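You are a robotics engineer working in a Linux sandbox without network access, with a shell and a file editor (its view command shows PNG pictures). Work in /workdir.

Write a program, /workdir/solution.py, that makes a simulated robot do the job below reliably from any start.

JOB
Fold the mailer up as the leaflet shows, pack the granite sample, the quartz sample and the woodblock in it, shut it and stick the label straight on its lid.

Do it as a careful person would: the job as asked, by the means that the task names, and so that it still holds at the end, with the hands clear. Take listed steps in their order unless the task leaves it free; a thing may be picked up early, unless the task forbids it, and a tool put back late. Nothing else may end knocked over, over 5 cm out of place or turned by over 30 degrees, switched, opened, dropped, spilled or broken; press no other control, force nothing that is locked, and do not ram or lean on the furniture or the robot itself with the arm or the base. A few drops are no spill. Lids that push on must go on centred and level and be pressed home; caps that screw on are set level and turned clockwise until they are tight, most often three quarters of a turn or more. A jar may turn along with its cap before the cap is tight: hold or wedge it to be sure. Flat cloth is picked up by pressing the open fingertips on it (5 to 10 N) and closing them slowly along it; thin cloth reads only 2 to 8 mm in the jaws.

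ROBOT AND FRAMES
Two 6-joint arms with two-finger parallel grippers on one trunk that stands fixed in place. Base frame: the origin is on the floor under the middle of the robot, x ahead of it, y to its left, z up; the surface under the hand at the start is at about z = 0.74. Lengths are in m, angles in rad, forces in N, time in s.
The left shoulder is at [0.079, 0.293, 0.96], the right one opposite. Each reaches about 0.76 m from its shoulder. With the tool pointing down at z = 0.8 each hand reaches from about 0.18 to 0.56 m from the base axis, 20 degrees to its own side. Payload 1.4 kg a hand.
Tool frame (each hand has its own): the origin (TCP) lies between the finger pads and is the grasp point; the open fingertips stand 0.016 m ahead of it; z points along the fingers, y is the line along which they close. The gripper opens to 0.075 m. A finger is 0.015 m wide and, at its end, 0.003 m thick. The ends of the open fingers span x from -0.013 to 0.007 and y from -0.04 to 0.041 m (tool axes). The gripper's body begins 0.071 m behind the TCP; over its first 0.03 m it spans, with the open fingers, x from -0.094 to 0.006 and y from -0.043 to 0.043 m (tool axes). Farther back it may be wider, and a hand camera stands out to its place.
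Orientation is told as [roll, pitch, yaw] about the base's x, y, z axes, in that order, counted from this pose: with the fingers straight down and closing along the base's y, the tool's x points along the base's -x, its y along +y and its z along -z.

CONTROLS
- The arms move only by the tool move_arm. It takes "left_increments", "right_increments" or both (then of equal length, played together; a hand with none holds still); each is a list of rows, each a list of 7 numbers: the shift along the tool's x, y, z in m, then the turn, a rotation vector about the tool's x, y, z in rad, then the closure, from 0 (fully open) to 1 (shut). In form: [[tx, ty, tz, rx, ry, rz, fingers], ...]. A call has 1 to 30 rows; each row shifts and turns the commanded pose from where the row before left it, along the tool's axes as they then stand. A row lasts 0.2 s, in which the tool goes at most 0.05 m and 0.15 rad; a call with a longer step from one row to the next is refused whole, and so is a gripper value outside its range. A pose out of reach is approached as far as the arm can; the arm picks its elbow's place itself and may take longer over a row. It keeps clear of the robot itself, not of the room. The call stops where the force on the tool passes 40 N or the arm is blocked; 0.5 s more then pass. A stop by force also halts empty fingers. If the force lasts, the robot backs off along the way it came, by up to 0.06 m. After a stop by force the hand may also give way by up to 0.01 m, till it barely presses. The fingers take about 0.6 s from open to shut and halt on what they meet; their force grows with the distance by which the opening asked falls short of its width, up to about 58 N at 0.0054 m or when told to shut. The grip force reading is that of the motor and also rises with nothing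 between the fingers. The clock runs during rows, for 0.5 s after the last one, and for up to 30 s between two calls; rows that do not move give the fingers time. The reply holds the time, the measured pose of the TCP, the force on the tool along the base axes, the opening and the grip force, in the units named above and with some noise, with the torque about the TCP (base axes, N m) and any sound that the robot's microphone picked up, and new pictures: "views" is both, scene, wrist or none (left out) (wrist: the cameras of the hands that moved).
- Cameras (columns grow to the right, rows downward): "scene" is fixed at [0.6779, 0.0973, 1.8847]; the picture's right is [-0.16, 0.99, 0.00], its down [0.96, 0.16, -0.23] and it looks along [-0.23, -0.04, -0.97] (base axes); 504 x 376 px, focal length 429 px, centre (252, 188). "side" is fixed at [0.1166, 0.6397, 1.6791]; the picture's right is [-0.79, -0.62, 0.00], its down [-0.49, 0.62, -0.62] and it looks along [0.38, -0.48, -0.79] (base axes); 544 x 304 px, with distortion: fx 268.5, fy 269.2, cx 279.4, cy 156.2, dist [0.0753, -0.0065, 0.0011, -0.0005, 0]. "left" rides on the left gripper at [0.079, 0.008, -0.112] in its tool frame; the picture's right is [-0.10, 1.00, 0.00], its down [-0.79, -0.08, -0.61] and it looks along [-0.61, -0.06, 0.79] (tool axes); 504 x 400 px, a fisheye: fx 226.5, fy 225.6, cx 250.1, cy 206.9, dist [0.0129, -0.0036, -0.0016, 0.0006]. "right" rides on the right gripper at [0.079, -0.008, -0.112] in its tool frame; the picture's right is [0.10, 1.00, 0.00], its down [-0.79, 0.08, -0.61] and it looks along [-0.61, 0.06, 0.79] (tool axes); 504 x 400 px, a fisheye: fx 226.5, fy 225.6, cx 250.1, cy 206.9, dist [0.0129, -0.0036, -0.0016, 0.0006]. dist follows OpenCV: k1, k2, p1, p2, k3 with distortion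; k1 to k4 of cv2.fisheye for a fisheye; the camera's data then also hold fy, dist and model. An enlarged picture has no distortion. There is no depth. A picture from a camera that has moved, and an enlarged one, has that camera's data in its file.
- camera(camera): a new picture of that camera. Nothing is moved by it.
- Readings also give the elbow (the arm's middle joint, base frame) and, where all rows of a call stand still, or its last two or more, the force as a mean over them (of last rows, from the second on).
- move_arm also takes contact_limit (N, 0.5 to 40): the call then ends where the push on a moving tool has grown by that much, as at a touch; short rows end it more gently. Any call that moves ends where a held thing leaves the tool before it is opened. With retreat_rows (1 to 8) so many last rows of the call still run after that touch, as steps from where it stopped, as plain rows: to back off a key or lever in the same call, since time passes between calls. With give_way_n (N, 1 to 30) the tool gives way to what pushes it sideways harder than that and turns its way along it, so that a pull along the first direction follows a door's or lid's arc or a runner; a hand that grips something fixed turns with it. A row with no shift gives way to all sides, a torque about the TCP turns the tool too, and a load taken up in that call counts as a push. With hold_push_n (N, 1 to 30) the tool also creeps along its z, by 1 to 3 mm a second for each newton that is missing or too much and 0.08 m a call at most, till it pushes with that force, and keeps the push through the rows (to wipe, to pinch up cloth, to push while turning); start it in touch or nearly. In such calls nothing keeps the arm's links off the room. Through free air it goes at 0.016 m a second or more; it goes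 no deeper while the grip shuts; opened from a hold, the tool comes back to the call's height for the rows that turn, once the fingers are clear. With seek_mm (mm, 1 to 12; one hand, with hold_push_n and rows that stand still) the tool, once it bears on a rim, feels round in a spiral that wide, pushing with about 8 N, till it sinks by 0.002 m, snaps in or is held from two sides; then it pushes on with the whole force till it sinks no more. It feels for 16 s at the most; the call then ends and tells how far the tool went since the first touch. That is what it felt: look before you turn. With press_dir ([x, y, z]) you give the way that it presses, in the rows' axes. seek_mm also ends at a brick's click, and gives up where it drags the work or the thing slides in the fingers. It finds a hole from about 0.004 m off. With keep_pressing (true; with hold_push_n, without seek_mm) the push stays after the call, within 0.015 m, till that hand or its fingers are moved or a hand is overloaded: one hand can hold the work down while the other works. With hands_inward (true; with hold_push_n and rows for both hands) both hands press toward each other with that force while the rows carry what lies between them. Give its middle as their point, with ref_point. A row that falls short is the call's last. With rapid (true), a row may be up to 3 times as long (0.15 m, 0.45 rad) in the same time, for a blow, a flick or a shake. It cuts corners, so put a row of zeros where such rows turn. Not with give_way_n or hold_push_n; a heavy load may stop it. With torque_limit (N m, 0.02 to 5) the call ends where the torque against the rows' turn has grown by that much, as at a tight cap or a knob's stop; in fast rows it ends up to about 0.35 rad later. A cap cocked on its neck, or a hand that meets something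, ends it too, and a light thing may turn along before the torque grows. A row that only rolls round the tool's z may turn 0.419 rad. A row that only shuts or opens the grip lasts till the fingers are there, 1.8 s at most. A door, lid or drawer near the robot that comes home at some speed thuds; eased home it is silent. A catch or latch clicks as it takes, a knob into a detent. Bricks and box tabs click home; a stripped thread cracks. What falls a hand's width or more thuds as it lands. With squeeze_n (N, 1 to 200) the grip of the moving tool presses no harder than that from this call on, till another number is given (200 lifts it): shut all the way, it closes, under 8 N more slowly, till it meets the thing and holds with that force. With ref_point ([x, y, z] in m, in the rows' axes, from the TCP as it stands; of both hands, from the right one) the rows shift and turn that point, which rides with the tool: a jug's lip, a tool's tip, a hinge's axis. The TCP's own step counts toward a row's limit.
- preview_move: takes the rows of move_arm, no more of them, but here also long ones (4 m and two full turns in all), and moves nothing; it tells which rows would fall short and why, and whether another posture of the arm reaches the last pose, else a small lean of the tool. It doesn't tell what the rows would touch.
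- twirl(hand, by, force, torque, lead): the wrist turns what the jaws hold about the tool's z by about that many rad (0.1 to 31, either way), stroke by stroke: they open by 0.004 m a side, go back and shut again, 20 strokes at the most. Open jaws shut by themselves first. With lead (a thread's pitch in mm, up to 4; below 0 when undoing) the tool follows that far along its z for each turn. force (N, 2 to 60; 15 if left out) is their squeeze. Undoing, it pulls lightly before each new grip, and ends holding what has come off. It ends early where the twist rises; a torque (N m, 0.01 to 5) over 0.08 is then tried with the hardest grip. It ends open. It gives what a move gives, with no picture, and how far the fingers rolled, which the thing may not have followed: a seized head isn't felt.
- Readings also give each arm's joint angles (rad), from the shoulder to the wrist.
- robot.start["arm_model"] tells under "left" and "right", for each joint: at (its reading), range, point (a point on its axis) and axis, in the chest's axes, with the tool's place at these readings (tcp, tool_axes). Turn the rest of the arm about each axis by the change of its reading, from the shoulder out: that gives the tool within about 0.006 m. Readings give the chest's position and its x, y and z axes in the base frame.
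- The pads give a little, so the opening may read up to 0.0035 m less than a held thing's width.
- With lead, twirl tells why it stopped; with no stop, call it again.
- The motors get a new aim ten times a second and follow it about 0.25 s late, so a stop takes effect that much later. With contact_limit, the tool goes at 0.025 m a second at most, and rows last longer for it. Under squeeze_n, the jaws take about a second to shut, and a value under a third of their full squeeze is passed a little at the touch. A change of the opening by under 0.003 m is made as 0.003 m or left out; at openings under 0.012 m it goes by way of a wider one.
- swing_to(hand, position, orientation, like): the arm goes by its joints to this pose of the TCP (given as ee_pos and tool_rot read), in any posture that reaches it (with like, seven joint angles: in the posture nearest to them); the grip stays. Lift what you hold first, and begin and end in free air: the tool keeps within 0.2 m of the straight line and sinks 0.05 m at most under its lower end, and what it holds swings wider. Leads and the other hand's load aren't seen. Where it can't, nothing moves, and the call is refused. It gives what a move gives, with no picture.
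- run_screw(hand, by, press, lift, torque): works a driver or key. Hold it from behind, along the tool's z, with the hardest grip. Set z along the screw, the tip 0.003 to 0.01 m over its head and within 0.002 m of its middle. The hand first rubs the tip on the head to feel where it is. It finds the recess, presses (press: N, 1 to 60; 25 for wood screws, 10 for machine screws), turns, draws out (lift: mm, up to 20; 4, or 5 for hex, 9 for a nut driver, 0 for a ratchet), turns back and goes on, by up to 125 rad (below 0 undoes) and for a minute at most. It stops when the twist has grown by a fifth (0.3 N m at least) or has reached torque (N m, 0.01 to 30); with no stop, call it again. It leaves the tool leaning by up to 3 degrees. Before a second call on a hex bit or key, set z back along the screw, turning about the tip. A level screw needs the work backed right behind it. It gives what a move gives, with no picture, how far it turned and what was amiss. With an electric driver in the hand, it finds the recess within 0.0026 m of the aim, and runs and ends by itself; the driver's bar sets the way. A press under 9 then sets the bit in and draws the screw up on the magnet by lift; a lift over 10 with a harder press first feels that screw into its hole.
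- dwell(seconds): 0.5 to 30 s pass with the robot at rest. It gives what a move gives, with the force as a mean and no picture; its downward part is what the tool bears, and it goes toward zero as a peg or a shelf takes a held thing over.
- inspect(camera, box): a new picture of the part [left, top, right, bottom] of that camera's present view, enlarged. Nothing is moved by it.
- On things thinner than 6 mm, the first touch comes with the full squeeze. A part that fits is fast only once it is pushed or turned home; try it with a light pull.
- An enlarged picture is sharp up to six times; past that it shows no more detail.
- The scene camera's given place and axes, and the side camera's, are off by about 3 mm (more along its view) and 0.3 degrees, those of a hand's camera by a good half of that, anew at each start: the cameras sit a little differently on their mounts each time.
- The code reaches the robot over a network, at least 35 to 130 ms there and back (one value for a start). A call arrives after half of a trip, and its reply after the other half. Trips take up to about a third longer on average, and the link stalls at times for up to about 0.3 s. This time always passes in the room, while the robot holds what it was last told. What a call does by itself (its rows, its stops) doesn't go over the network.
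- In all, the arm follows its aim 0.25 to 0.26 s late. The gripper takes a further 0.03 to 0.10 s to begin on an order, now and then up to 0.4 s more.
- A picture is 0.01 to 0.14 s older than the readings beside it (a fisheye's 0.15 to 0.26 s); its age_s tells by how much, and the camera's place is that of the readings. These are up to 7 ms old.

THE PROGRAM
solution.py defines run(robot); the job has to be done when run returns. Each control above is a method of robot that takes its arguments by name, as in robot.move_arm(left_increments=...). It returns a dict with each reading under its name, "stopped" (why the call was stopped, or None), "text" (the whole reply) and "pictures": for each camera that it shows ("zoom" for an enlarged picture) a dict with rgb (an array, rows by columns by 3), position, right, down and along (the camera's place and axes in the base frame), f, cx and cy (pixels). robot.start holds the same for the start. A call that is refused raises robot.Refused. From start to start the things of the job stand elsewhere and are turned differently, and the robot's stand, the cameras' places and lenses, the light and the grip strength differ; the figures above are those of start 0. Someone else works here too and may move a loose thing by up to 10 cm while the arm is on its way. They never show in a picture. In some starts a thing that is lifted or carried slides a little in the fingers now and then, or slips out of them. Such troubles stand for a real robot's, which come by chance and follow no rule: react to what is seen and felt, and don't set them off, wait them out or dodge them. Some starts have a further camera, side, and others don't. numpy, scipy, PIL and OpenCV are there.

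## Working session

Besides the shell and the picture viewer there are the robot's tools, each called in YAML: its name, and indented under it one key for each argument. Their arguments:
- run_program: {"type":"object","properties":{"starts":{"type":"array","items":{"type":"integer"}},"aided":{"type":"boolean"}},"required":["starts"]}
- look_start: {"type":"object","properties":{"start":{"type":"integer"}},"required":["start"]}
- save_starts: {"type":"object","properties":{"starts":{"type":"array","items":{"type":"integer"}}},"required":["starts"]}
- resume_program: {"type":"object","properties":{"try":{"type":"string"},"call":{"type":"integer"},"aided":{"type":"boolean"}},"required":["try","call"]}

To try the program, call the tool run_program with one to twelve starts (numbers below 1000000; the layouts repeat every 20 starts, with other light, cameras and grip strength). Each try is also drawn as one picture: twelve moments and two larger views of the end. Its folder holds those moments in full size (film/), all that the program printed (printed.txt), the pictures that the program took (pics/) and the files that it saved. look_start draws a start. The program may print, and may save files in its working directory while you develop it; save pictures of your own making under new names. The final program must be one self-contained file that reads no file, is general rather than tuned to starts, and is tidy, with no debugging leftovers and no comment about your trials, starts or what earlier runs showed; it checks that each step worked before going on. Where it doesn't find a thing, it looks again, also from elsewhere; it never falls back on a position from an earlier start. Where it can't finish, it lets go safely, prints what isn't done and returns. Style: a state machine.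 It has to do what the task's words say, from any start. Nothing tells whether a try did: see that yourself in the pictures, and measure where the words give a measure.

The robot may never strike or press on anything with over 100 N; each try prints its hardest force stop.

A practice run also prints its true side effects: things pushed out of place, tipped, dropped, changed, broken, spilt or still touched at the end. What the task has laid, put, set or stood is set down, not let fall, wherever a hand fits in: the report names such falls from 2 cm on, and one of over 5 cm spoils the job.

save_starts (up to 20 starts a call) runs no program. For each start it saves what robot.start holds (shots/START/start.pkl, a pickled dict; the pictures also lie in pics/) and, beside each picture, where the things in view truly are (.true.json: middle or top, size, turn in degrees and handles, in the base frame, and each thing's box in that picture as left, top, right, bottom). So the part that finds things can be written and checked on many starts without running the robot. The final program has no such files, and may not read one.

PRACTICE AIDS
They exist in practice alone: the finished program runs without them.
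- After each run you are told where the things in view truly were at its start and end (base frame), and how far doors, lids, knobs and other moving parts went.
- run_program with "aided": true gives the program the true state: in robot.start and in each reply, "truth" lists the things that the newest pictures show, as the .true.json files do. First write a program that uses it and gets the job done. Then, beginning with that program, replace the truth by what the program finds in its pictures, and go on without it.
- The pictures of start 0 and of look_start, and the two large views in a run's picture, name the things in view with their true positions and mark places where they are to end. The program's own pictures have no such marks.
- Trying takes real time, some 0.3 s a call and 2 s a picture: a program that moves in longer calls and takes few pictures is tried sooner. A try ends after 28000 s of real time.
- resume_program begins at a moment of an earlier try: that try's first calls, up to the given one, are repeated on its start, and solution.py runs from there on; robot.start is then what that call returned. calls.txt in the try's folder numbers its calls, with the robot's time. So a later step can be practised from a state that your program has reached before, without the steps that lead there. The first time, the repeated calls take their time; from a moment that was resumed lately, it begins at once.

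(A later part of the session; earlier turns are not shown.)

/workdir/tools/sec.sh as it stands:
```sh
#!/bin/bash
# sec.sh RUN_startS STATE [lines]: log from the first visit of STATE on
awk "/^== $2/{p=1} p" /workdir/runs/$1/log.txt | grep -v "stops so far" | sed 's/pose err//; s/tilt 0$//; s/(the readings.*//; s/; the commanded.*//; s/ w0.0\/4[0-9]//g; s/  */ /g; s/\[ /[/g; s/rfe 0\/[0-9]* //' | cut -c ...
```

```bash
cd /workdir; cat src/e_rig.py
```

```text
TIP = 0.016
OPEN = 0.075
STIFFNESS = np.array([88.0, 78.0, 82.0, 10.5, 10.2, 10.5])
FLEX = np.array([0.0026, 0.0007, 0.0013, 0.007, 0.008, 0.0126])
FRICTION = np.radians([0.15, 0.4, 0.45, 0.35, 0.2, 0.15])
NO_PUSH = np.zeros(3)


class Trouble(Exception):
    """A step could not be carried out as planned."""


def cross_matrix(v):
    return np.cross(np.eye(3), v)


def hand_skin():
    """Points on the hand (tool frame, fingers shut), and which finger's opening moves each of them."""
    points = [(x, side * y, h, side) for h, back, thick in ((0, 5, 2), (12, 16, 5), (30, 33, 9), (52, 54, 19), (68, 94, 26))
              for x in np.linspace(-back, 7, 2 + back // 18) for y in (0, thick) for side in (-1, 1)]
    points += [(x, y, h, 0) for x in np.linspace(-96, 7, 6) for y in np.linspace(-43, 43, 5) for h in (80, 105)]
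    points += [(30 * c - 44, 30 * s, h, 0) for c, s in map(cos_sin, range(0, 360, 45)) for h in (125, 145, 165)]
    points += [(*(18 * unit(way) + (86, 0, 137)), 0) for way in itertools.product((-1, 0, 1), repeat=3) if any(way)]
    points += [(x, 0, 137, 0) for x in (10, 30, 50)]
    points = np.array(points, float)
    return np.c_[points[:, :2] * MM, TIP - points[:, 2] * MM], points[:, 3]


SKIN, SKIN_FINGER = hand_skin()
TRUNK = Box((0, 0, 0), (0.328, 0.8, 0.083), 0.785)


def skin_at(p, R, gap):
    return p + (SKIN + np.outer(SKIN_FINGER, EY) * gap / 2) @ R.T


class Arm:
    """One arm: how it truly stands for its readings, and what to command for a wanted pose and push.

    An aim is a dict: `at`, the place of the fingertips (of one of them with `pad` = +-1); `tool`, the tool's axes;
    `gap`, the opening; `push`, the force that the tips are to exert."""

    def __init__(self, hand, reading):
        self.hand = hand
        self.home = solve_arm(hand, np.array([0.38, 0.3 * SIDE[hand], 0.85]), DOWN)
        self.set_errors(np.zeros(15))
        self.reading, self.aim = reading, {"pad": 0, "push": NO_PUSH, "gap": reading[hand + "_width"]}
        self.let_be()
        (p, R), camera = self.commanded, Picture(reading["pictures"][hand])
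        self.camera = R.T @ (camera.position - p), camera.axes @ R

    def set_errors(self, errors):
        """The joints' offsets, the camera's shift and turn on its mount, and the tool's shift at the home pose."""
        self.offsets, self.mount = errors[:6], errors[6:12]
        self.shift = errors[12:] + chain(self.hand, self.home)[2] - chain(self.hand, self.home + self.offsets)[2]

    def let_be(self):
        """Takes the present pose as the commanded one, as the robot does after a stop."""
        self.commanded, self.in_step = self.read_pose, False
        self.aim = {**self.aim, "at": self.tip, "tool": self.pose[1], "push": NO_PUSH}
        self.drag = np.zeros(6)

    @property
    def read_pose(self):
        return np.array(self.reading[self.hand + "_ee_pos"]), from_rpy(self.reading[self.hand + "_tool_rot"])

    @property
    def angles(self):
        """The joint readings; the tool's pose tells them more steadily, except near a straight elbow."""
        read, q = np.delete(np.array(self.reading[self.hand + "_joint angles"]), 2), solve_arm(self.hand, *self.read_pose)
        return q if np.abs(q - read).max() < 0.03 else read

    @property
    def width(self):
        return self.reading[self.hand + "_width"]

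    @property
    def squeeze(self):
        return self.reading[self.hand + "_finger_force"]

    @property
    def push(self):
        return -np.array(self.reading.get(self.hand + "_mean force", self.reading[self.hand + "_wrist_force"]))

    @property
    def true_angles(self):
        points, axes, p, _ = chain(self.hand, self.angles)
        load = self.push if np.any(self.aim["push"]) else NO_PUSH
        return self.angles + self.offsets - FLEX * (np.cross(axes, p - points) @ load)

    @property
    def pose(self):
        _, _, p, R = chain(self.hand, self.true_angles)
        return p + self.shift, R

    @property
    def tip(self):
        p, R = self.pose
        return p + R @ self.tip_offset(self.aim)

    @staticmethod
    def tip_offset(aim):
        return np.array([0, aim["pad"] * aim["gap"] / 2, TIP])

    def tcp(self, aim):
        return aim["at"] - aim["tool"] @ self.tip_offset(aim), aim["tool"]

    def joints(self, aim):
        p, R = self.tcp(aim)
        return solve_arm(self.hand, p - self.shift, R)

    def wanted(self, aim):
        """The joint angles to command for an aim, with the joints' offsets and their give under its push allowed for."""
        q = self.joints(aim)
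        points, axes, _, _ = chain(self.hand, q)
        torque = np.cross(axes, aim["at"] - self.shift - points) @ aim.get("push", NO_PUSH)
        return q - self.offsets + torque * (1 / STIFFNESS + FLEX)

    def off_trunk(self, aim):
        """How far (m) the commanded hand stays from the robot's trunk, where the robot reckons with open fingers."""
        return TRUNK.distance(skin_at(*chain(self.hand, self.wanted(aim))[2:], OPEN)).min()

    def eased(self, aim):
        """The aim with the tool turned about its tips just so far that it stays off the joints' stops and the trunk."""
        def room(turned):
            p, R = self.tcp(turned)
            return min(margin(self.hand, p - self.shift, R, self.offsets) - 0.04, 6 * (self.off_trunk(turned) - 0.011))

        for _ in range(40):
            if room(aim) > 0:
                break
            aim = max(({**aim, "tool": aim["tool"] @ rot(axis, turn)} for axis in np.eye(3) for turn in (-0.01, 0.01)), key=room)
        return aim

    def steps(self, way):
        """The aims of a way, one for each row. `pace` (m) and `rows` in a waypoint slow its stretch down."""
        a, out = self.aim, []
        for point in way:
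            b = {key: point.get(key, a[key]) for key in a}
            a = {**a, "pad": b["pad"], "at": self.tcp(a)[0] + a["tool"] @ self.tip_offset({**a, "pad": b["pad"]})}
            b["at"] = point.get("at", a["at"])
            turn = rotvec(a["tool"].T @ b["tool"])
            if np.linalg.norm(turn) > 2:
                turn = max(turn, turn - 2 * math.pi * unit(turn), key=lambda t: margin(
                    self.hand, (self.tcp(a)[0] + self.tcp(b)[0]) / 2, a["tool"] @ from_rotvec(t / 2)))
            first, last = self.joints(a), self.joints(b)
            count = math.ceil(max(point.get("rows", 1), np.linalg.norm(b["at"] - a["at"]) / point.get("pace", 0.03),
                                  np.linalg.norm(turn) / 0.12, np.linalg.norm(b["push"] - a["push"]) / 6,
                                  np.abs(last - first).max() / 0.14,
                                  abs(b["gap"] - a["gap"]) / 0.025) - 1e-9)
            for t in np.arange(1, count + 1) / count:
                out.append({**{key: a[key] + (b[key] - a[key]) * t for key in ("at", "gap", "push")},
                            "tool": a["tool"] @ from_rotvec(turn * t), "pad": b["pad"]})
            a = b
        return out

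    def leeway(self, aim, boxes=()):
        """How far (m) the arm stays from the boxes and the trunk at this aim; ten degrees to a joint's stop count as 0.01."""
        room = margin(self.hand, *self.tcp(aim)) / 17.5
        if room <= 0:
            return room
        points, radii = self.bulk(aim)
        return min(room, self.off_trunk(aim), *((box.distance(points) - radii).min() for box in (TRUNK, *boxes)))

    def bulk(self, aim):
        """The centres and radii of balls that stand for the hand and the forearm."""
        joints = chain(self.hand, self.joints(aim))[0]
        points = np.r_[np.linspace(joints[2], joints[3], 6), joints[4:], skin_at(*self.tcp(aim), aim["gap"])]
        return points, np.where(np.arange(len(points)) < 8, 0.045, 0)

    def commands(self, aims):
        """The poses to command for these aims, with the joints' friction allowed for."""
        out, drag = [], self.drag
        last = self.joints(self.aim)
        for aim in map(self.eased, aims):
            q = self.joints(aim)
            if q[2] < 0.1:
                raise Trouble(f"the {self.hand} hand does not reach there")
            drag = np.clip(drag + (q - last) / 0.006, -1, 1)
            wanted = self.wanted(aim) + drag * FRICTION
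            out.append((chain(self.hand, np.clip(wanted, Q_LOW + 0.03, Q_HIGH - 0.03))[2:], drag, aim))
            last = q
        return out

    def place_view(self, view, q):
        """Puts a hand camera's view where it truly was at these joint readings; returns how the errors move it."""
        points, axes, p, R = chain(self.hand, q + self.offsets)
        place = p + R @ (self.camera[0] + self.mount[:3])
        view.position, view.axes = place + self.shift, self.camera[1] @ from_rotvec(self.mount[3:]).T @ R.T
        home_points, home_axes, home, _ = chain(self.hand, self.home + self.offsets)
        moves = np.cross(axes, place - points) - np.cross(home_axes, home - home_points)
        return np.block([[moves.T, R, np.zeros((3, 3)), np.eye(3)], [axes.T, np.zeros((3, 3)), R, np.zeros((3, 3))]])


class Rig:
    """The robot's two arms and its cameras, all in the true base frame."""

    def __init__(self, robot):
        self.robot = robot
        self.arms = {hand: Arm(hand, robot.start) for hand in SIDE}
        self.scene_error = np.zeros(6)
        self.scene = None
        self.clicks = 0

    def take(self, reading):
        self.clicks += str(reading.get("heard")).count("click")
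        for arm in self.arms.values():
            arm.reading = reading

    def rows_for(self, aims):
        """The robot's rows for the hands' aims: for each hand the numbers, the commanded pose, the drag and the aim."""
        rows, poses = [], {hand: self.arms[hand].commanded for hand in aims}
        for plan in zip(*(self.arms[hand].commands(a) for hand, a in aims.items())):
            plan = dict(zip(aims, plan))
            steps = {hand: (plan[hand][0][0] - p, rotvec(R.T @ plan[hand][0][1])) for hand, (p, R) in poses.items()}
            parts = 1 + int(max(max(np.linalg.norm(s) / 0.049, np.linalg.norm(t) / 0.148) for s, t in steps.values()))
            for _ in range(parts):
                row = {}
                for hand, (shift, turn) in steps.items():
                    (p, R), (_, drag, aim) = poses[hand], plan[hand]
                    poses[hand] = p + shift / parts, R @ from_rotvec(turn / parts)
                    numbers = [*(R.T @ shift / parts), *(turn / parts), np.clip(1 - aim["gap"] / OPEN, 0, 1)]
                    row[hand] = [float(n) for n in numbers], poses[hand], drag, aim
                rows.append(row)
        return rows

    def get_in_step(self, hand):
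        """Rows are steps from the robot's commanded pose, which is only roughly known after a stop; a swing sets it anew."""
        arm = self.arms[hand]
        p, R = arm.commanded
        try:
            self.take(self.robot.swing_to(hand=hand, position=p.tolist(), orientation=to_rpy(R).tolist(),
                                          like=list(arm.reading[hand + "_joint angles"])))
            arm.in_step = True
        except self.robot.Refused:
            pass

    def move(self, ways, rest=0, carrying=False, **options):
        """Plays the hands' ways together, then `rest` rows that stand still. Returns False if it was stopped.

        Card that passes out of the jaws stops the robot as a lost load does; unless `carrying`, the move goes on."""
        for hand, arm in self.arms.items():
            if not arm.in_step and not np.any(arm.aim["push"]) and arm.aim["gap"] > arm.width - 0.001 and arm.tip[2] > TABLE + 0.085:
                self.get_in_step(hand)
        aims = {hand: self.arms[hand].steps(way) for hand, way in ways.items()}
        count = max(map(len, aims.values())) + rest
        rows = self.rows_for({hand: a + a[-1:] * (count - len(a)) for hand, a in aims.items()})
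        while rows:
            size = math.ceil(len(rows) / math.ceil(len(rows) / 30))
            chunk, rows = rows[:size], rows[size:]
            try:
                reply = self.robot.move_arm(**{h + "_increments": [r[h][0] for r in chunk] for h in chunk[0]}, **options)
            except self.robot.Refused as refusal:
                raise Trouble(f"a move was refused: {refusal}")
            self.take(reply)
            if reply["stopped"]:
                self.wait(1.0)
            lost = re.search(r"row (\d+).*left the tool", reply["text"])
            if lost and not carrying:
                rows = chunk[min(int(lost[1]), len(chunk) - 1):] + rows
                for arm in self.arms.values():
                    arm.commanded, arm.in_step = arm.read_pose, False
                rows = self.rows_for({hand: [row[hand][3] if hand in row else arm.aim for row in rows]
                                      for hand, arm in self.arms.items()})
                continue
            for hand, (_, *state) in chunk[-1].items():
                self.arms[hand].commanded, self.arms[hand].drag, self.arms[hand].aim = state
            if reply["stopped"] or "out of reach" in reply["text"]:
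                for hand in SIDE if reply["stopped"] else chunk[0]:
                    self.arms[hand].let_be()
                return False
        return True

    def go(self, ways, rest=0, **options):
        """A move that has to run to its end."""
        if not self.move(ways, rest, **options):
            raise Trouble("a move was stopped on its way")

    def wait(self, seconds):
        self.take(self.robot.dwell(seconds=seconds))

    def snap(self, hand):
        """A picture of a hand's camera, taken with the arm at rest, and the joint readings that place it."""
        arm = self.arms[hand]
        for _ in range(3):
            (p, R), view = arm.read_pose, View(self.robot.camera(camera=hand)["pictures"][hand])
            if np.linalg.norm(p + R @ arm.camera[0] - view.position) < 0.004:
                break
            self.wait(0.6)
        return view, arm.true_angles - arm.offsets

    def look(self, hand):
        view, q = self.snap(hand)
        self.arms[hand].place_view(view, q)
        return view

    def place_scene(self, view):
        view.position = view.nominal[0] + self.scene_error[:3]
        view.axes = view.nominal[1] @ from_rotvec(self.scene_error[3:]).T
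        return view

    def overview(self, around=None, half=0.3):
        """A picture of the scene camera, enlarged around a place if one is given."""
        if around is None or self.scene is None:
            view = self.scene = View(self.robot.camera(camera="scene")["pictures"]["scene"])
        else:
            height, width = self.scene.red.shape
            size = half * self.scene.f[0] / np.linalg.norm(around - self.scene.position) * np.array([width / height, 1])
            middle = self.scene.project(around)
            box = np.clip(np.r_[middle - size, middle + size], 0, [width, height] * 2)
            view = View(self.robot.inspect(camera="scene", box=[int(b) for b in box])["pictures"]["zoom"])
        view.nominal = view.position, view.axes
        return self.place_scene(view)

    def calibrate(self, shots, scene, blank):
        """Finds the arms' and the cameras' errors from pictures of the flat blank.

        Returns the blank and how many pictures the worse of the two hands has added."""
        arm_spread = np.r_[np.radians([0.7, 0.6, 0.7, 2.8, 2.2, 2.4]), [0.0016] * 3, [0.003] * 3, [0.003] * 3]
        prior = np.diag(1 / np.r_[arm_spread, arm_spread, [0.003] * 3, [0.004] * 3, 0.03, 0.03, 0.1] ** 2)
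        noise = np.diag([0.0008] * 3 + [0.003] * 3) ** 2
        x, doubt, used = np.zeros(39), np.linalg.inv(prior), []
        start = np.array([*blank.p[:2], blank.yaw])
        for searches in ([(40, 28, 18, 12, 8, 5, 3), (16, 10, 6, 4, 3)], [(24, 14, 8, 5, 3), (8, 5, 3)], [(6, 4, 3, 3)]):
            knowledge, pull, used = prior.copy(), -prior @ x, []
            for hand, view, q in [("scene", scene, None)] + shots:
                H = np.zeros((6, 39))
                if hand == "scene":
                    self.place_scene(view)
                    H[:, 30:36] = np.eye(6)
                else:
                    first = 15 * list(SIDE).index(hand)
                    H[:, first:first + 15] = self.arms[hand].place_view(view, q)
                H[:3] -= cross_matrix(blank.p - view.position) @ H[3:]
                H = -H
                H[[0, 1, 5], [36, 37, 38]] = 1
                spread = H @ doubt @ H.T + noise
                seen, told, agreeing = max((fit_mailer(view, blank, 4 * spread, reaches=r) for r in searches),
                                           key=lambda fit: fit[2])
                miss = np.r_[seen.p - blank.p, rotvec(seen.R @ blank.R.T)]
                blur = np.linalg.inv(told + np.eye(6))
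                if agreeing >= 130:
                    weight = np.linalg.inv(blur + noise) / (1 + miss @ np.linalg.solve(blur + spread, miss) / 20)
                    knowledge += H.T @ weight @ H
                    pull += H.T @ weight @ miss
                    used.append(hand)
            doubt = np.linalg.inv(knowledge)
            x = x + doubt @ pull
            for arm, errors in zip(self.arms.values(), (x[:15], x[15:30])):
                arm.set_errors(errors)
            self.scene_error = x[30:36]
            blank = Mailer.lying(*(start + x[36:]))
        for arm in self.arms.values():
            arm.aim = {**arm.aim, "at": arm.tip, "tool": arm.pose[1]}
        return blank, min(used.count(hand) for hand in SIDE)
```

```bash
cd /workdir; cat src/j_lid.py; for s in 61 68 62 64; do echo "#### $s"; tools/sec.sh 061_start$s tuck 17 200; done
```

```text
COVER = Flap((0, 59, 64.5), (0, 0, 1), 114.4, (0, -1, 0))


class Closing(Packing):
    """The states that bend the lid's flaps and shut it."""

    def steady(self):
        """The helper takes hold of the front wall and bears down on it, unless it does so already."""
        helper = OTHER[self.hand]
        if not self.pressing(helper):
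            self.work(helper=[dict(at=(-150, -59, 135), gap=40), dict(at=(-72, -59, 110), tool=(-90, 33, 0), pad=0)], rest=2)
            self.observe(helper)
            self.work(helper=[dict(at=(-66, -59, 85)), dict(at=(-64, -59, 48), pace=10), dict(gap=0, rows=4)], rest=2, squeeze_n=200)
            self.require_grip(helper, "the front wall")
            self.work(helper=[dict(push=(0, 0, -10), rows=2)], rest=1)
            self.note("hold")

    def let_go_of_front(self):
        return self.lift_off(OTHER[self.hand], 110, 36) + [dict(at=(-170, -59, 135))]

    def twist_wing(self):
        """Pushed from behind, a wing takes the lid along; so it is gripped from above and twisted forward first."""
        flap = Flap(COVER.at(self.angle("lid"), 70) + (92, 0, 0), (1, 0, 0), 54.5, (0, -1, 0))

        def grip(angle, out=0.0):
            pose = 90 - angle, 40, 0
            return dict(at=flap.at(angle, 31) + out * hand_up(pose), tool=pose)

        start = self.angle("wing")
        self.work([dict(at=(200, 0, 180), tool=(60, 35, 0), gap=50, pad=0), grip(start, 55), dict(grip(start), pace=15),
                   dict(gap=0, rows=4)], rest=2, squeeze_n=200)
        self.note("gripped")
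        self.require_grip(self.hand, "the wing")
        self.work([grip(a) for a in sweep(start, 105, 6)], rest=2)
        self.note("twisted", (self.hand, "side"))
        self.work([grip(a) for a in sweep(105, 57, 7)] + [dict(gap=30, rows=3), grip(57, 55)], rest=1)
        self.note("wing let go")
        self.mailer = self.mailer.folded({self.hand + " wing": 53})

    def push_wing(self):
        """The shut fingertips come from the side and swing the wing on until it nearly meets the lid."""
        flap = Flap(COVER.at(self.angle("lid"), 55) + (92, 0, 0), (1, 0, 0), 54.5, (0, -1, 0))

        def finger(a, force=1.7):
            at = flap.at(a, 42, np.interp(a, (0, 70), (8, 3))) - (0, 4 * cos_sin(a)[0] * bool(force), 0)
            return dict(at=at, push=flap.push(a, 0, force),
                        tool=blend(a, (0, 60, 110, 165), [(0, 4, 60), (0, 12, 58), (0, 40, 45), (0, 58, 20)]))

        start = self.angle("wing") - 30
        first = finger(start, 0)
        self.work([dict(first, at=first["at"] + (60, -20, 25), gap=0, pad=0), dict(at=first["at"] + (40, 0, 0)), first])
        self.work([finger(a) for a in sweep(start + 20, 162, 9)], rest=2)
        self.note("wing")
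        if np.linalg.norm(self.place_of(self.hand) - self.aim_of(self.hand)) > 14:
            raise Trouble(f"the {self.hand} wing does not bend over")
        self.rig.wait(8)
        self.work([finger(a, 0) for a in sweep(162, 75, 22)] + [dict(at=(150, -10, 135))], rest=2)
        self.note("wing bent", (self.hand, "side"))
        self.mailer = self.mailer.folded({self.hand + " wing": 95})

    def wings(self):
        """Bends one wing."""
        self.hand = "left" if self.mailer.angles["left wing"] < 80 else "right"
        self.in_work = "lid", self.hand + " wing"
        self.steady()
        if self.angle("wing") < 38:
            self.twist_wing()
        self.push_wing()
        if self.hand == "right":
            return "tuck"
        self.work(helper=self.let_go_of_front())
        return "wings"

    @staticmethod
    def tuck_flap(lid, u=0.0):
        """The tuck flap for a lid shut by so many degrees; its angle counts from upright."""
        return Flap(COVER.at(lid, COVER.length) + (u, 0, 0), (0, 0, 1), 57.6, (0, -1, 0))

    def tuck(self):
        """The tuck flap is taken by its corner and cranked over."""
        self.hand, self.in_work = "right", ("lid", "tuck")
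        if self.angle("tuck") > 35:
            return "shut"
        self.steady()
        leaning, start = self.angle("lid"), max(self.angle("tuck"), 0)

        def grip(angle, out=0.0, force=0.0):
            lid = np.interp(angle, (start, 40, 105), (leaning, 0, -27))
            pose = rot(EY, -math.radians(lid + angle)) @ tool(90, 48)
            at = self.tuck_flap(lid, 46).at(lid + angle, 32) - out * rot(EZ, math.pi / 2) @ pose[:, 2]
            return dict(at=at, tool=pose, push=(0, force * (1.2 - lid / 20), 0))

        self.work([dict(at=(170, 20, 200), tool=(60, 45, 0)), dict(grip(start, 60), gap=70, pad=0), dict(grip(start), pace=15),
                   dict(gap=0, rows=4)], rest=2, squeeze_n=200)
        self.note("gripped", (self.hand, "side"))
        self.require_grip(self.hand, "the tuck flap")
        self.work([grip(a, force=1) for a in sweep(start, 105, 6)], rest=1)
        self.note("cranked", (self.hand, "side"))
        if np.linalg.norm(self.place_of(self.hand) - self.aim_of(self.hand)) > 28:
            raise Trouble("the tuck flap does not bend over")
        self.work([grip(a) for a in sweep(105, 52, 8)] + [dict(gap=30, rows=3), grip(52, 60)], rest=1)
        self.note("tuck bent", (self.hand, "side"))
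        self.mailer = self.mailer.folded({"lid": -3, "tuck": 50})
        return "shut"

    def shut(self):
        """One fingertip keeps the tuck flap bent in while the other draws the lid down, and then presses it home."""
        self.hand, self.in_work = "right", ("lid",)
        cover = Flap(COVER.crease + (40, 0, 0), COVER.out, COVER.length, COVER.up)

        def jaws(lid, tuck, spare=0.0, closing=0.0):
            flap, swing = self.tuck_flap(lid, 40), np.interp(lid, (5, 60), (-4, 28))
            radius = np.interp(lid, (10, 50, 70), (45, 42, 32))
            depth, aside = radius * np.array(cos_sin(180 + swing - lid - tuck))
            gap = aside + max(depth, 0) * math.tan(math.radians(max(lid - swing, 0))) + 3
            push = flap.push(lid + tuck, 0, np.interp(tuck, (50, 95), (0, 2.6))) + cover.push(lid, 0, closing)
            return dict(at=flap.at(lid + tuck, radius, 1.5) + (0, 0, 3), tool=rot(EY, -math.radians(swing)) @ tool(90, 42),
                        gap=min(gap + spare, 75), pad=1, push=push, rows=3)

        self.work([dict(at=(130, -10, 235), tool=(70, 45, 0))], self.let_go_of_front() if self.pressing("left") else (), rest=2)
        self.observe(self.hand, {name: self.angle(name) for name in ("lid", "tuck")})
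        lid, tuck = self.angle("lid"), self.angle("tuck")
        first = jaws(lid, tuck, 26)
        self.work([dict(first, at=first["at"] + (0, 0, 25))], rest=1)
        self.note("over", (self.hand, "side"))
        self.work([first, jaws(lid + 3, 70, 22, -0.5), jaws(lid + 5, 85, 20, -0.7), jaws(lid + 5, 100, 18, -0.7), jaws(lid + 5, 114, 16, -0.3)], rest=1)
        self.note("pushed", (self.hand, "side"))
        closing = 2.6
        for lid in (lid + 9, 17, 26, 35, 44, 52, 59, 65, 70):
            self.work([jaws(lid, np.interp(lid, (35, 52, 62, 72), (109, 113, 113, 108)), 0, closing)], rest=1)
            self.note("pushed %d %.1f" % (lid, closing), (self.hand, "side") if lid in (35, 59, 70) else None)
            closing = np.clip(closing + 0.09 * (self.aim_of(self.hand) - self.place_of(self.hand)) @ cover.along(lid + 70), 1, 6)
        self.work([dict(at=cover.at(75, 88, 4.5), tool=rot(EY, -0.2) @ tool(90, 40), pad=-1, gap=44, push=(0, -1, -3), rows=3),
                   dict(at=cover.at(81, 93, 4.5), tool=(90, 36, 0), gap=50, rows=3)], rest=1)
        self.note("opened", (self.hand, "side"))
        self.work([dict(at=cover.at(90, 95, 3), pace=5, push=(0, 0, -4)), dict(push=(0, 0, -8), rows=2)], rest=2)
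        self.note("pressed", (self.hand, "side"))
        self.work(self.lift_off("right", 130) + [dict(at=(130, -50, 130), tool=(60, 25, 0))], rest=2)
        self.mailer = self.mailer.folded({"tuck": 88})
        self.observe(self.hand, {"lid": (91, 65)})
        self.note("shut", ("side", "scene"))
        self.require("lid", 84)
        return "take_label"
#### 61
== tuck #381 t707
gripped #383 t714 r [46 59 211] d[0 0 -5] F[0 0 0] w2.1/53 l [-64 -59 48] d[0 -1 -2] F[1 0 -12] w2.5/54 | fron=90 lid=2 tuck=-2 lfe=90 lbe=90 lo=90 lt=93 li=87 lw=96 rw=96 | [3.6 1.2 0.9] -0.3 
 TEXT #385 the left forearm leant on something, up to 5 N
cranked #386 t720 r [46 80 173] d[3 3 7] F[-3 4 -3] w2.1/53 l [-64 -59 48] d[0 2 -1] F[0 0 -11] w2.5/53 | fron=90 lid=-14 tuck=98 lfe=90 lbe=90 lo=90 lt=93 li=87 rt=88 rw=95 | [3.7 -1.8 0.9] -1.3 
tuck bent #389 t724 r [91 16 228] d[0 3 1] F[1 -1 0] w29.8/0 l [-64 -59 48] d[0 2 -1] F[1 0 -14] w2.5/53 | fron=90 back=89 tuck=50 lfe=90 lbe=90 lo=90 lt=93 li=87 lw=96 rw=96 | [3.7 -1.8 0.9] -1.3 
== shut #391 t726
 look #393 right n=161 lid -0/-1 tuck 50/50 lt 90/93 [1.3 6. 0.5] -2.7 
over #395 t732 r [40 26 237] d[-1 1 3] F[2 -3 0] w64.8/0 | tuck=50 lfe=90 lbe=90 lo=90 lt=93 li=87 lw=96 rt=88 rw=96 | [1.3 6. 0.5] -2.7 
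pushed #398 t736 r [40 9 161] d[-5 21 20] F[-1 -1 -8] w60.7/0 | back=91 lid=14 tuck=51 lfe=90 lo=90 lt=93 li=87 lw=96 rt=88 rw=95 | [1.2 7. 0.5] -2.7 
pushed 8 2.6 #401 t737 r [40 1 161] d[-5 -8 3] F[1 0 -4] w46.0/0 | lid=34 tuck=50 lfe=90 lo=90 lt=93 lw=96 ro=90 rt=88 ri=91 rw=95 | [1.2 7. 0.5] -2.7 
pushed 17 1.8 #403 t739 r [40 -11 152] d[-2 -5 5] F[0 0 -4] w46.0/1 | lid=40 tuck=50 lfe=90 lt=93 lw=96 rbe=90 ro=90 rt=88 ri=91 rw=95 | [1.2 7. 0.5] -2.7 
pushed 26 1.4 #405 t740 r [40 -23 140] d[-3 -6 5] F[0 3 -4] w46.0/1 | lid=49 tuck=50 lt=93 lw=96 rfe=90 rbe=90 ro=90 rt=88 ri=91 rw=95 | [1.2 7. 0.5] -2.7 
pushed 35 1.0 #407 t742 r [40 -33 127] d[-2 -6 3] F[0 1 -3] w46.0/0 | fron=90 lid=58 tuck=50 lt=93 lw=96 rfe=90 ro=90 rt=88 ri=91 rw=95 | [1.3 6. 0.5] -2.7 
pushed 44 1.0 #410 t743 r [40 -40 112] d[0 7 4] F[-1 2 -2] w46.0/0 | fron=90 lid=66 tuck=50 lt=93 rfe=90 rbe=90 ro=90 rt=88 ri=91 rw=95 | [1.9 -6.9 0.5] -6.7 
pushed 52 1.7 #412 t745 r [40 -43 99] d[2 5 4] F[-1 1 -2] w46.0/0 | fron=90 lid=74 tuck=50 lt=93 rfe=90 rbe=90 ro=90 rt=88 ri=91 rw=95 | [1.9 -6.9 0.5] -6.7 
pushed 59 2.3 #414 t747 r [40 -46 89] d[2 5 2] F[0 1 -2] w42.9/0 | fron=90 lid=79 tuck=50 lt=93 rfe=90 rbe=90 ro=90 rt=88 ri=91 rw=95 | [1.9 -6.9 0.5] -7.7 
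pushed 65 2.8 #417 t748 r [40 -48 82] d[3 5 -3] F[0 0 -2] w42.9/0 | fron=90 lid=86 tuck=50 lt=93 rfe=90 rbe=90 ro=90 rt=88 ri=91 rw=95 | [1.9 -6.9 0.5] -7.7 
#### 68
== tuck #393 t728
gripped #395 t735 r [46 59 211] d[0 1 -4] F[0 0 0] w2.1/50 l [-64 -59 48] d[-2 0 -3] F[1 0 -11] w2.5/51 | fron=90 lid=2 tuck=-1 lfe=90 lbe=90 lo=90 lt=91 li=88 lw=95 rw=98 | [0.1 1.4 1.8] -0.2 
cranked #398 t740 r [46 80 173] d[2 2 7] F[-2 5 -2] w2.1/50 l [-64 -59 48] d[-2 3 -3] F[0 -2 -10] w2.5/50 | fron=90 lid=-15 tuck=98 lfe=90 lbe=90 lo=90 lt=91 li=88 rt=93 rw=98 | [1. -1.6 1.8] -1.2 
tuck bent #401 t744 r [91 16 228] d[0 -1 -1] F[1 -1 0] w30.1/0 l [-64 -59 48] d[-2 2 -3] F[1 0 -12] w2.5/50 | fron=90 back=89 tuck=50 lfe=90 lbe=90 lo=90 lt=91 li=88 lw=95 rw=98 | [1. -1.6 1.8] -1.2 
== shut #403 t746
 look #405 right n=185 lid -1/-1 tuck 50/50 rt 90/93 [-0. 3.1 1.7] 0.1 
over #407 t752 r [40 28 237] d[-1 1 1] F[0 0 -1] w65.1/0 | lid=-1 tuck=50 lfe=90 lbe=90 lo=90 lt=91 li=88 lw=95 rt=93 rw=98 | [-0. 3.1 1.7] 0.1 
pushed #410 t756 r [40 10 162] d[0 8 17] F[-2 1 -9] w61.0/1 | back=91 lid=10 tuck=92 lfe=90 lo=90 lt=91 li=88 lw=95 rt=93 rw=98 | [-0. 3.1 1.7] 0.1 
pushed 8 2.6 #413 t757 r [40 2 162] d[-5 -9 3] F[1 -1 -4] w46.7/1 | lid=12 tuck=101 lfe=90 lo=90 lt=91 lw=95 ro=90 rt=93 ri=86 rw=98 | [-0. 3.1 1.7] 0.1 
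pushed 17 1.7 #415 t759 r [40 -11 152] d[-4 0 6] F[1 0 -4] w46.7/1 | lid=14 tuck=106 lfe=90 lt=91 lw=95 rbe=90 ro=90 rt=93 ri=86 rw=98 | [-0. 3.1 1.7] 0.1 
pushed 26 1.7 #417 t760 r [40 -23 140] d[-6 7 9] F[1 -2 -3] w46.7/0 | lid=17 tuck=112 lfe=90 lt=91 lw=95 rbe=90 ro=90 rt=93 ri=86 rw=98 | [-0. 3.1 1.7] 0.1 
pushed 35 2.4 #419 t762 r [40 -33 127] d[-6 8 11] F[1 0 -5] w46.7/1 | lid=24 tuck=114 lt=91 lw=95 rfe=90 rbe=90 ro=90 rt=93 ri=86 rw=98 | [-0. 3.1 1.7] 0.1 
pushed 44 3.4 #422 t764 r [40 -40 112] d[-5 5 12] F[-1 1 -5] w47.1/3 | fron=90 lid=33 tuck=116 lw=95 rfe=90 rbe=90 ro=90 rt=93 ri=86 rw=98 | [-0. 3.1 1.7] 0.1 
 TEXT #423 stopped in row 3 (right hand): the held thing left the tool
 TEXT #425 stopped in row 1 (right hand): the held thing left the tool
pushed 52 4.3 #428 t770 r [40 -43 99] d[-8 -10 3] F[1 4 -4] w45.1/3 | fron=90 lid=54 tuck=104 lw=95 rfe=90 rbe=90 ro=90 rt=93 ri=86 rw=98 | [2.9 1.9 1.7] 1.1 
 TEXT #430 stopped in row 3 (right hand): the held thing left the tool
#### 62
== tuck #381 t726
gripped #383 t733 r [46 59 211] d[1 0 -5] F[0 -1 -1] w2.2/57 l [-64 -59 48] d[0 -3 -2] F[0 0 -11] w2.6/57 | fron=90 lid=1 lfe=90 lbe=90 lo=90 lt=93 li=87 lw=96 rw=96 | [2.8 3.3 0.4] -1.0 
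 TEXT #385 the left forearm leant on something, up to 4 N
cranked #386 t739 r [46 80 173] d[4 1 8] F[-3 5 -4] w2.2/57 l [-64 -59 48] d[-1 -1 -2] F[1 -1 -8] w2.6/58 | fron=90 lid=-14 tuck=98 lfe=90 lbe=90 lo=90 lt=93 li=87 rt=90 rw=96 | [2.8 1.3 0.4] -1.0 
tuck bent #389 t743 r [91 16 228] d[1 -1 -1] F[0 -1 0] w30.1/0 l [-64 -59 48] d[0 -1 -2] F[1 0 -13] w2.6/57 | fron=90 back=89 tuck=50 lfe=90 lbe=90 lo=90 lt=93 li=87 lw=96 rw=96 | [2.8 1.3 0.4] -1.0 
== shut #391 t744
 look #393 right n=150 lid -1/-1 tuck 50/50 lt 90/93 [-2.4 1.9 0.3] -0.0 
over #395 t750 r [40 28 237] d[2 -1 0] F[-1 1 0] w64.9/0 | lid=-1 tuck=50 lfe=90 lbe=90 lo=90 lt=93 li=87 lw=96 rt=90 rw=96 | [-2.4 1.9 0.3] -0.0 
pushed #398 t754 r [40 10 162] d[1 4 0] F[0 -1 -3] w61.2/0 | back=89 lid=1 tuck=115 lfe=90 lo=90 lt=93 lw=96 rbe=90 rt=90 rw=96 | [-2.4 1.9 0.3] -0.0 
pushed 8 2.6 #401 t756 r [40 2 162] d[1 -6 -6] F[0 -1 -2] w46.4/2 | lid=11 tuck=113 lfe=90 lt=93 lw=96 rbe=90 ro=90 rt=90 ri=89 rw=96 | [-2.4 1.9 0.3] -0.0 
pushed 17 2.2 #403 t758 r [40 -11 152] d[1 0 -2] F[1 -1 -2] w46.2/1 | lid=16 tuck=113 lfe=90 lt=93 lw=95 rbe=90 ro=90 rt=90 ri=89 rw=96 | [-2.4 1.9 0.3] -0.0 
pushed 26 2.2 #405 t759 r [40 -23 140] d[1 4 2] F[0 0 -3] w46.2/1 | lid=21 tuck=114 lt=93 lw=95 rfe=90 rbe=90 ro=90 rt=90 ri=89 rw=96 | [-2.4 1.9 0.3] -0.0 
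pushed 35 2.6 #407 t761 r [40 -33 127] d[1 6 5] F[0 0 -4] w46.2/2 | lid=28 tuck=115 lt=93 lw=95 rfe=90 rbe=90 ro=90 rt=90 ri=89 rw=96 | [-2.4 1.9 0.3] -0.0 
pushed 44 3.3 #410 t763 r [40 -40 112] d[1 3 4] F[-2 1 -4] w46.4/2 | fron=90 lid=38 tuck=116 lw=95 rfe=90 rbe=90 ro=90 rt=90 ri=89 rw=96 | [-2.4 1.9 0.3] -0.0 
pushed 52 3.7 #412 t764 r [40 -43 99] d[0 3 5] F[-1 1 -5] w46.4/3 | fron=90 lid=46 tuck=117 lw=95 rfe=90 rbe=90 ro=90 rt=90 ri=89 rw=96 | [-2.4 1.9 0.3] -0.0 
 TEXT #413 stopped in row 4 (right hand): the held thing left the tool
pushed 59 4.1 #416 t768 r [40 -46 89] d[0 1 2] F[1 2 -4] w44.0/4 | fron=90 lid=56 tuck=115 lw=95 rfe=90 rbe=90 ro=90 rt=90 ri=89 rw=96 | [-0.4 0.9 0.3] -0.0 
#### 64
== tuck #399 t736
gripped #401 t743 r [46 59 211] d[0 -2 -4] F[0 0 0] w2.2/59 l [-64 -59 48] d[-3 -3 -1] F[0 1 -11] w2.3/59 | fron=90 lfe=90 lbe=90 lo=90 lt=92 li=88 lw=91 rw=99 | [0.4 5.7 0.4] 1.1 
cranked #404 t748 r [46 80 173] d[0 -2 9] F[0 5 -2] w2.2/59 l [-64 -59 48] d[-3 -1 -1] F[-1 0 -9] w2.3/59 | fron=90 lid=-14 tuck=98 lfe=90 lbe=90 lo=90 lt=92 li=88 lw=91 rw=99 | [1.3 2.6 0.4] 0.1 
tuck bent #407 t753 r [91 16 228] d[2 0 -2] F[1 0 0] w30.1/0 l [-64 -59 48] d[-3 -1 -1] F[0 2 -12] w2.3/59 | fron=90 back=89 tuck=50 lfe=90 lbe=90 lo=90 lt=92 li=88 lw=91 rw=99 | [1.3 2.6 0.4] 0.1 
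== shut #409 t754
 look #411 right n=122 lid -1/-1 tuck 50/50 lw 95/91 rt 90/83 rw 95/99 [-4.3 5.5 0.5] -0.4 
over #413 t760 r [40 27 237] d[-1 -2 0] F[0 2 1] w65.2/0 | lid=-1 tuck=50 lfe=90 lbe=90 lo=90 lt=92 li=88 lw=91 rt=83 rw=99 | [-4.3 5.5 0.5] -0.4 
pushed #416 t764 r [40 10 162] d[-4 4 12] F[-1 2 -5] w59.6/1 | back=91 lid=6 tuck=104 lfe=90 lo=90 lt=92 li=88 lw=91 rt=83 rw=99 | [-4.3 5.5 0.5] -0.4 
pushed 8 2.6 #419 t766 r [40 2 161] d[1 -12 -3] F[1 1 -3] w47.5/2 | back=91 lid=11 tuck=111 lt=92 lw=91 rbe=90 ro=90 rt=83 ri=96 rw=99 | [-5.2 6.6 0.5] -0.4 
pushed 17 1.6 #421 t768 r [40 -11 152] d[1 -1 2] F[0 0 -3] w44.6/1 | back=91 lid=14 tuck=114 lt=92 lw=91 rbe=90 ro=90 rt=83 ri=96 rw=99 | [-5.2 6.6 0.5] -0.4 
pushed 26 1.4 #423 t769 r [40 -23 140] d[1 5 7] F[-1 0 -5] w44.6/2 | lid=18 tuck=116 lt=92 lw=91 rfe=90 rbe=90 ro=90 rt=83 ri=96 rw=99 | [-5.2 6.6 0.5] -0.4 
pushed 35 2.0 #425 t771 r [40 -33 127] d[0 5 10] F[-2 1 -6] w48.1/2 | lid=24 tuck=116 lt=92 lw=91 rfe=90 rbe=90 ro=90 rt=83 ri=96 rw=99 | [-5.2 6.6 0.5] -0.4 
pushed 44 2.7 #428 t772 r [40 -40 112] d[0 0 7] F[-1 2 -4] w46.1/4 | fron=90 lid=37 tuck=116 lw=91 rfe=90 rbe=90 ro=90 rt=83 ri=96 rw=99 | [-5.3 5.6 0.5] -0.4 
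pushed 52 2.9 #430 t774 r [40 -43 99] d[-1 0 6] F[-2 3 -6] w46.3/4 | fron=90 lid=47 tuck=116 lw=91 rfe=90 rbe=90 ro=90 rt=83 ri=96 rw=99 | [-4.3 3.5 0.5] -0.4 
 TEXT #431 stopped in row 3 (right hand): the held thing left the tool
pushed 59 3.2 #434 t778 r [40 -46 89] d[-2 -1 3] F[-1 3 -6] w42.5/3 | fron=90 back=91 lid=59 tuck=113 rfe=90 rbe=90 ro=90 rt=83 ri=96 rw=99 | [-2.4 1.5 0.5] -0.4 
pushed 65 3.3 #438 t780 r [40 -48 82] d[-2 -3 -1] F[1 2 -4] w42.5/3 | fron=90 back=91 lid=68 tuck=107 rfe=90 rbe=90 ro=90 rt=83 ri=96 rw=99 | [-2.4 -0.5 0.5] -1.4 
```

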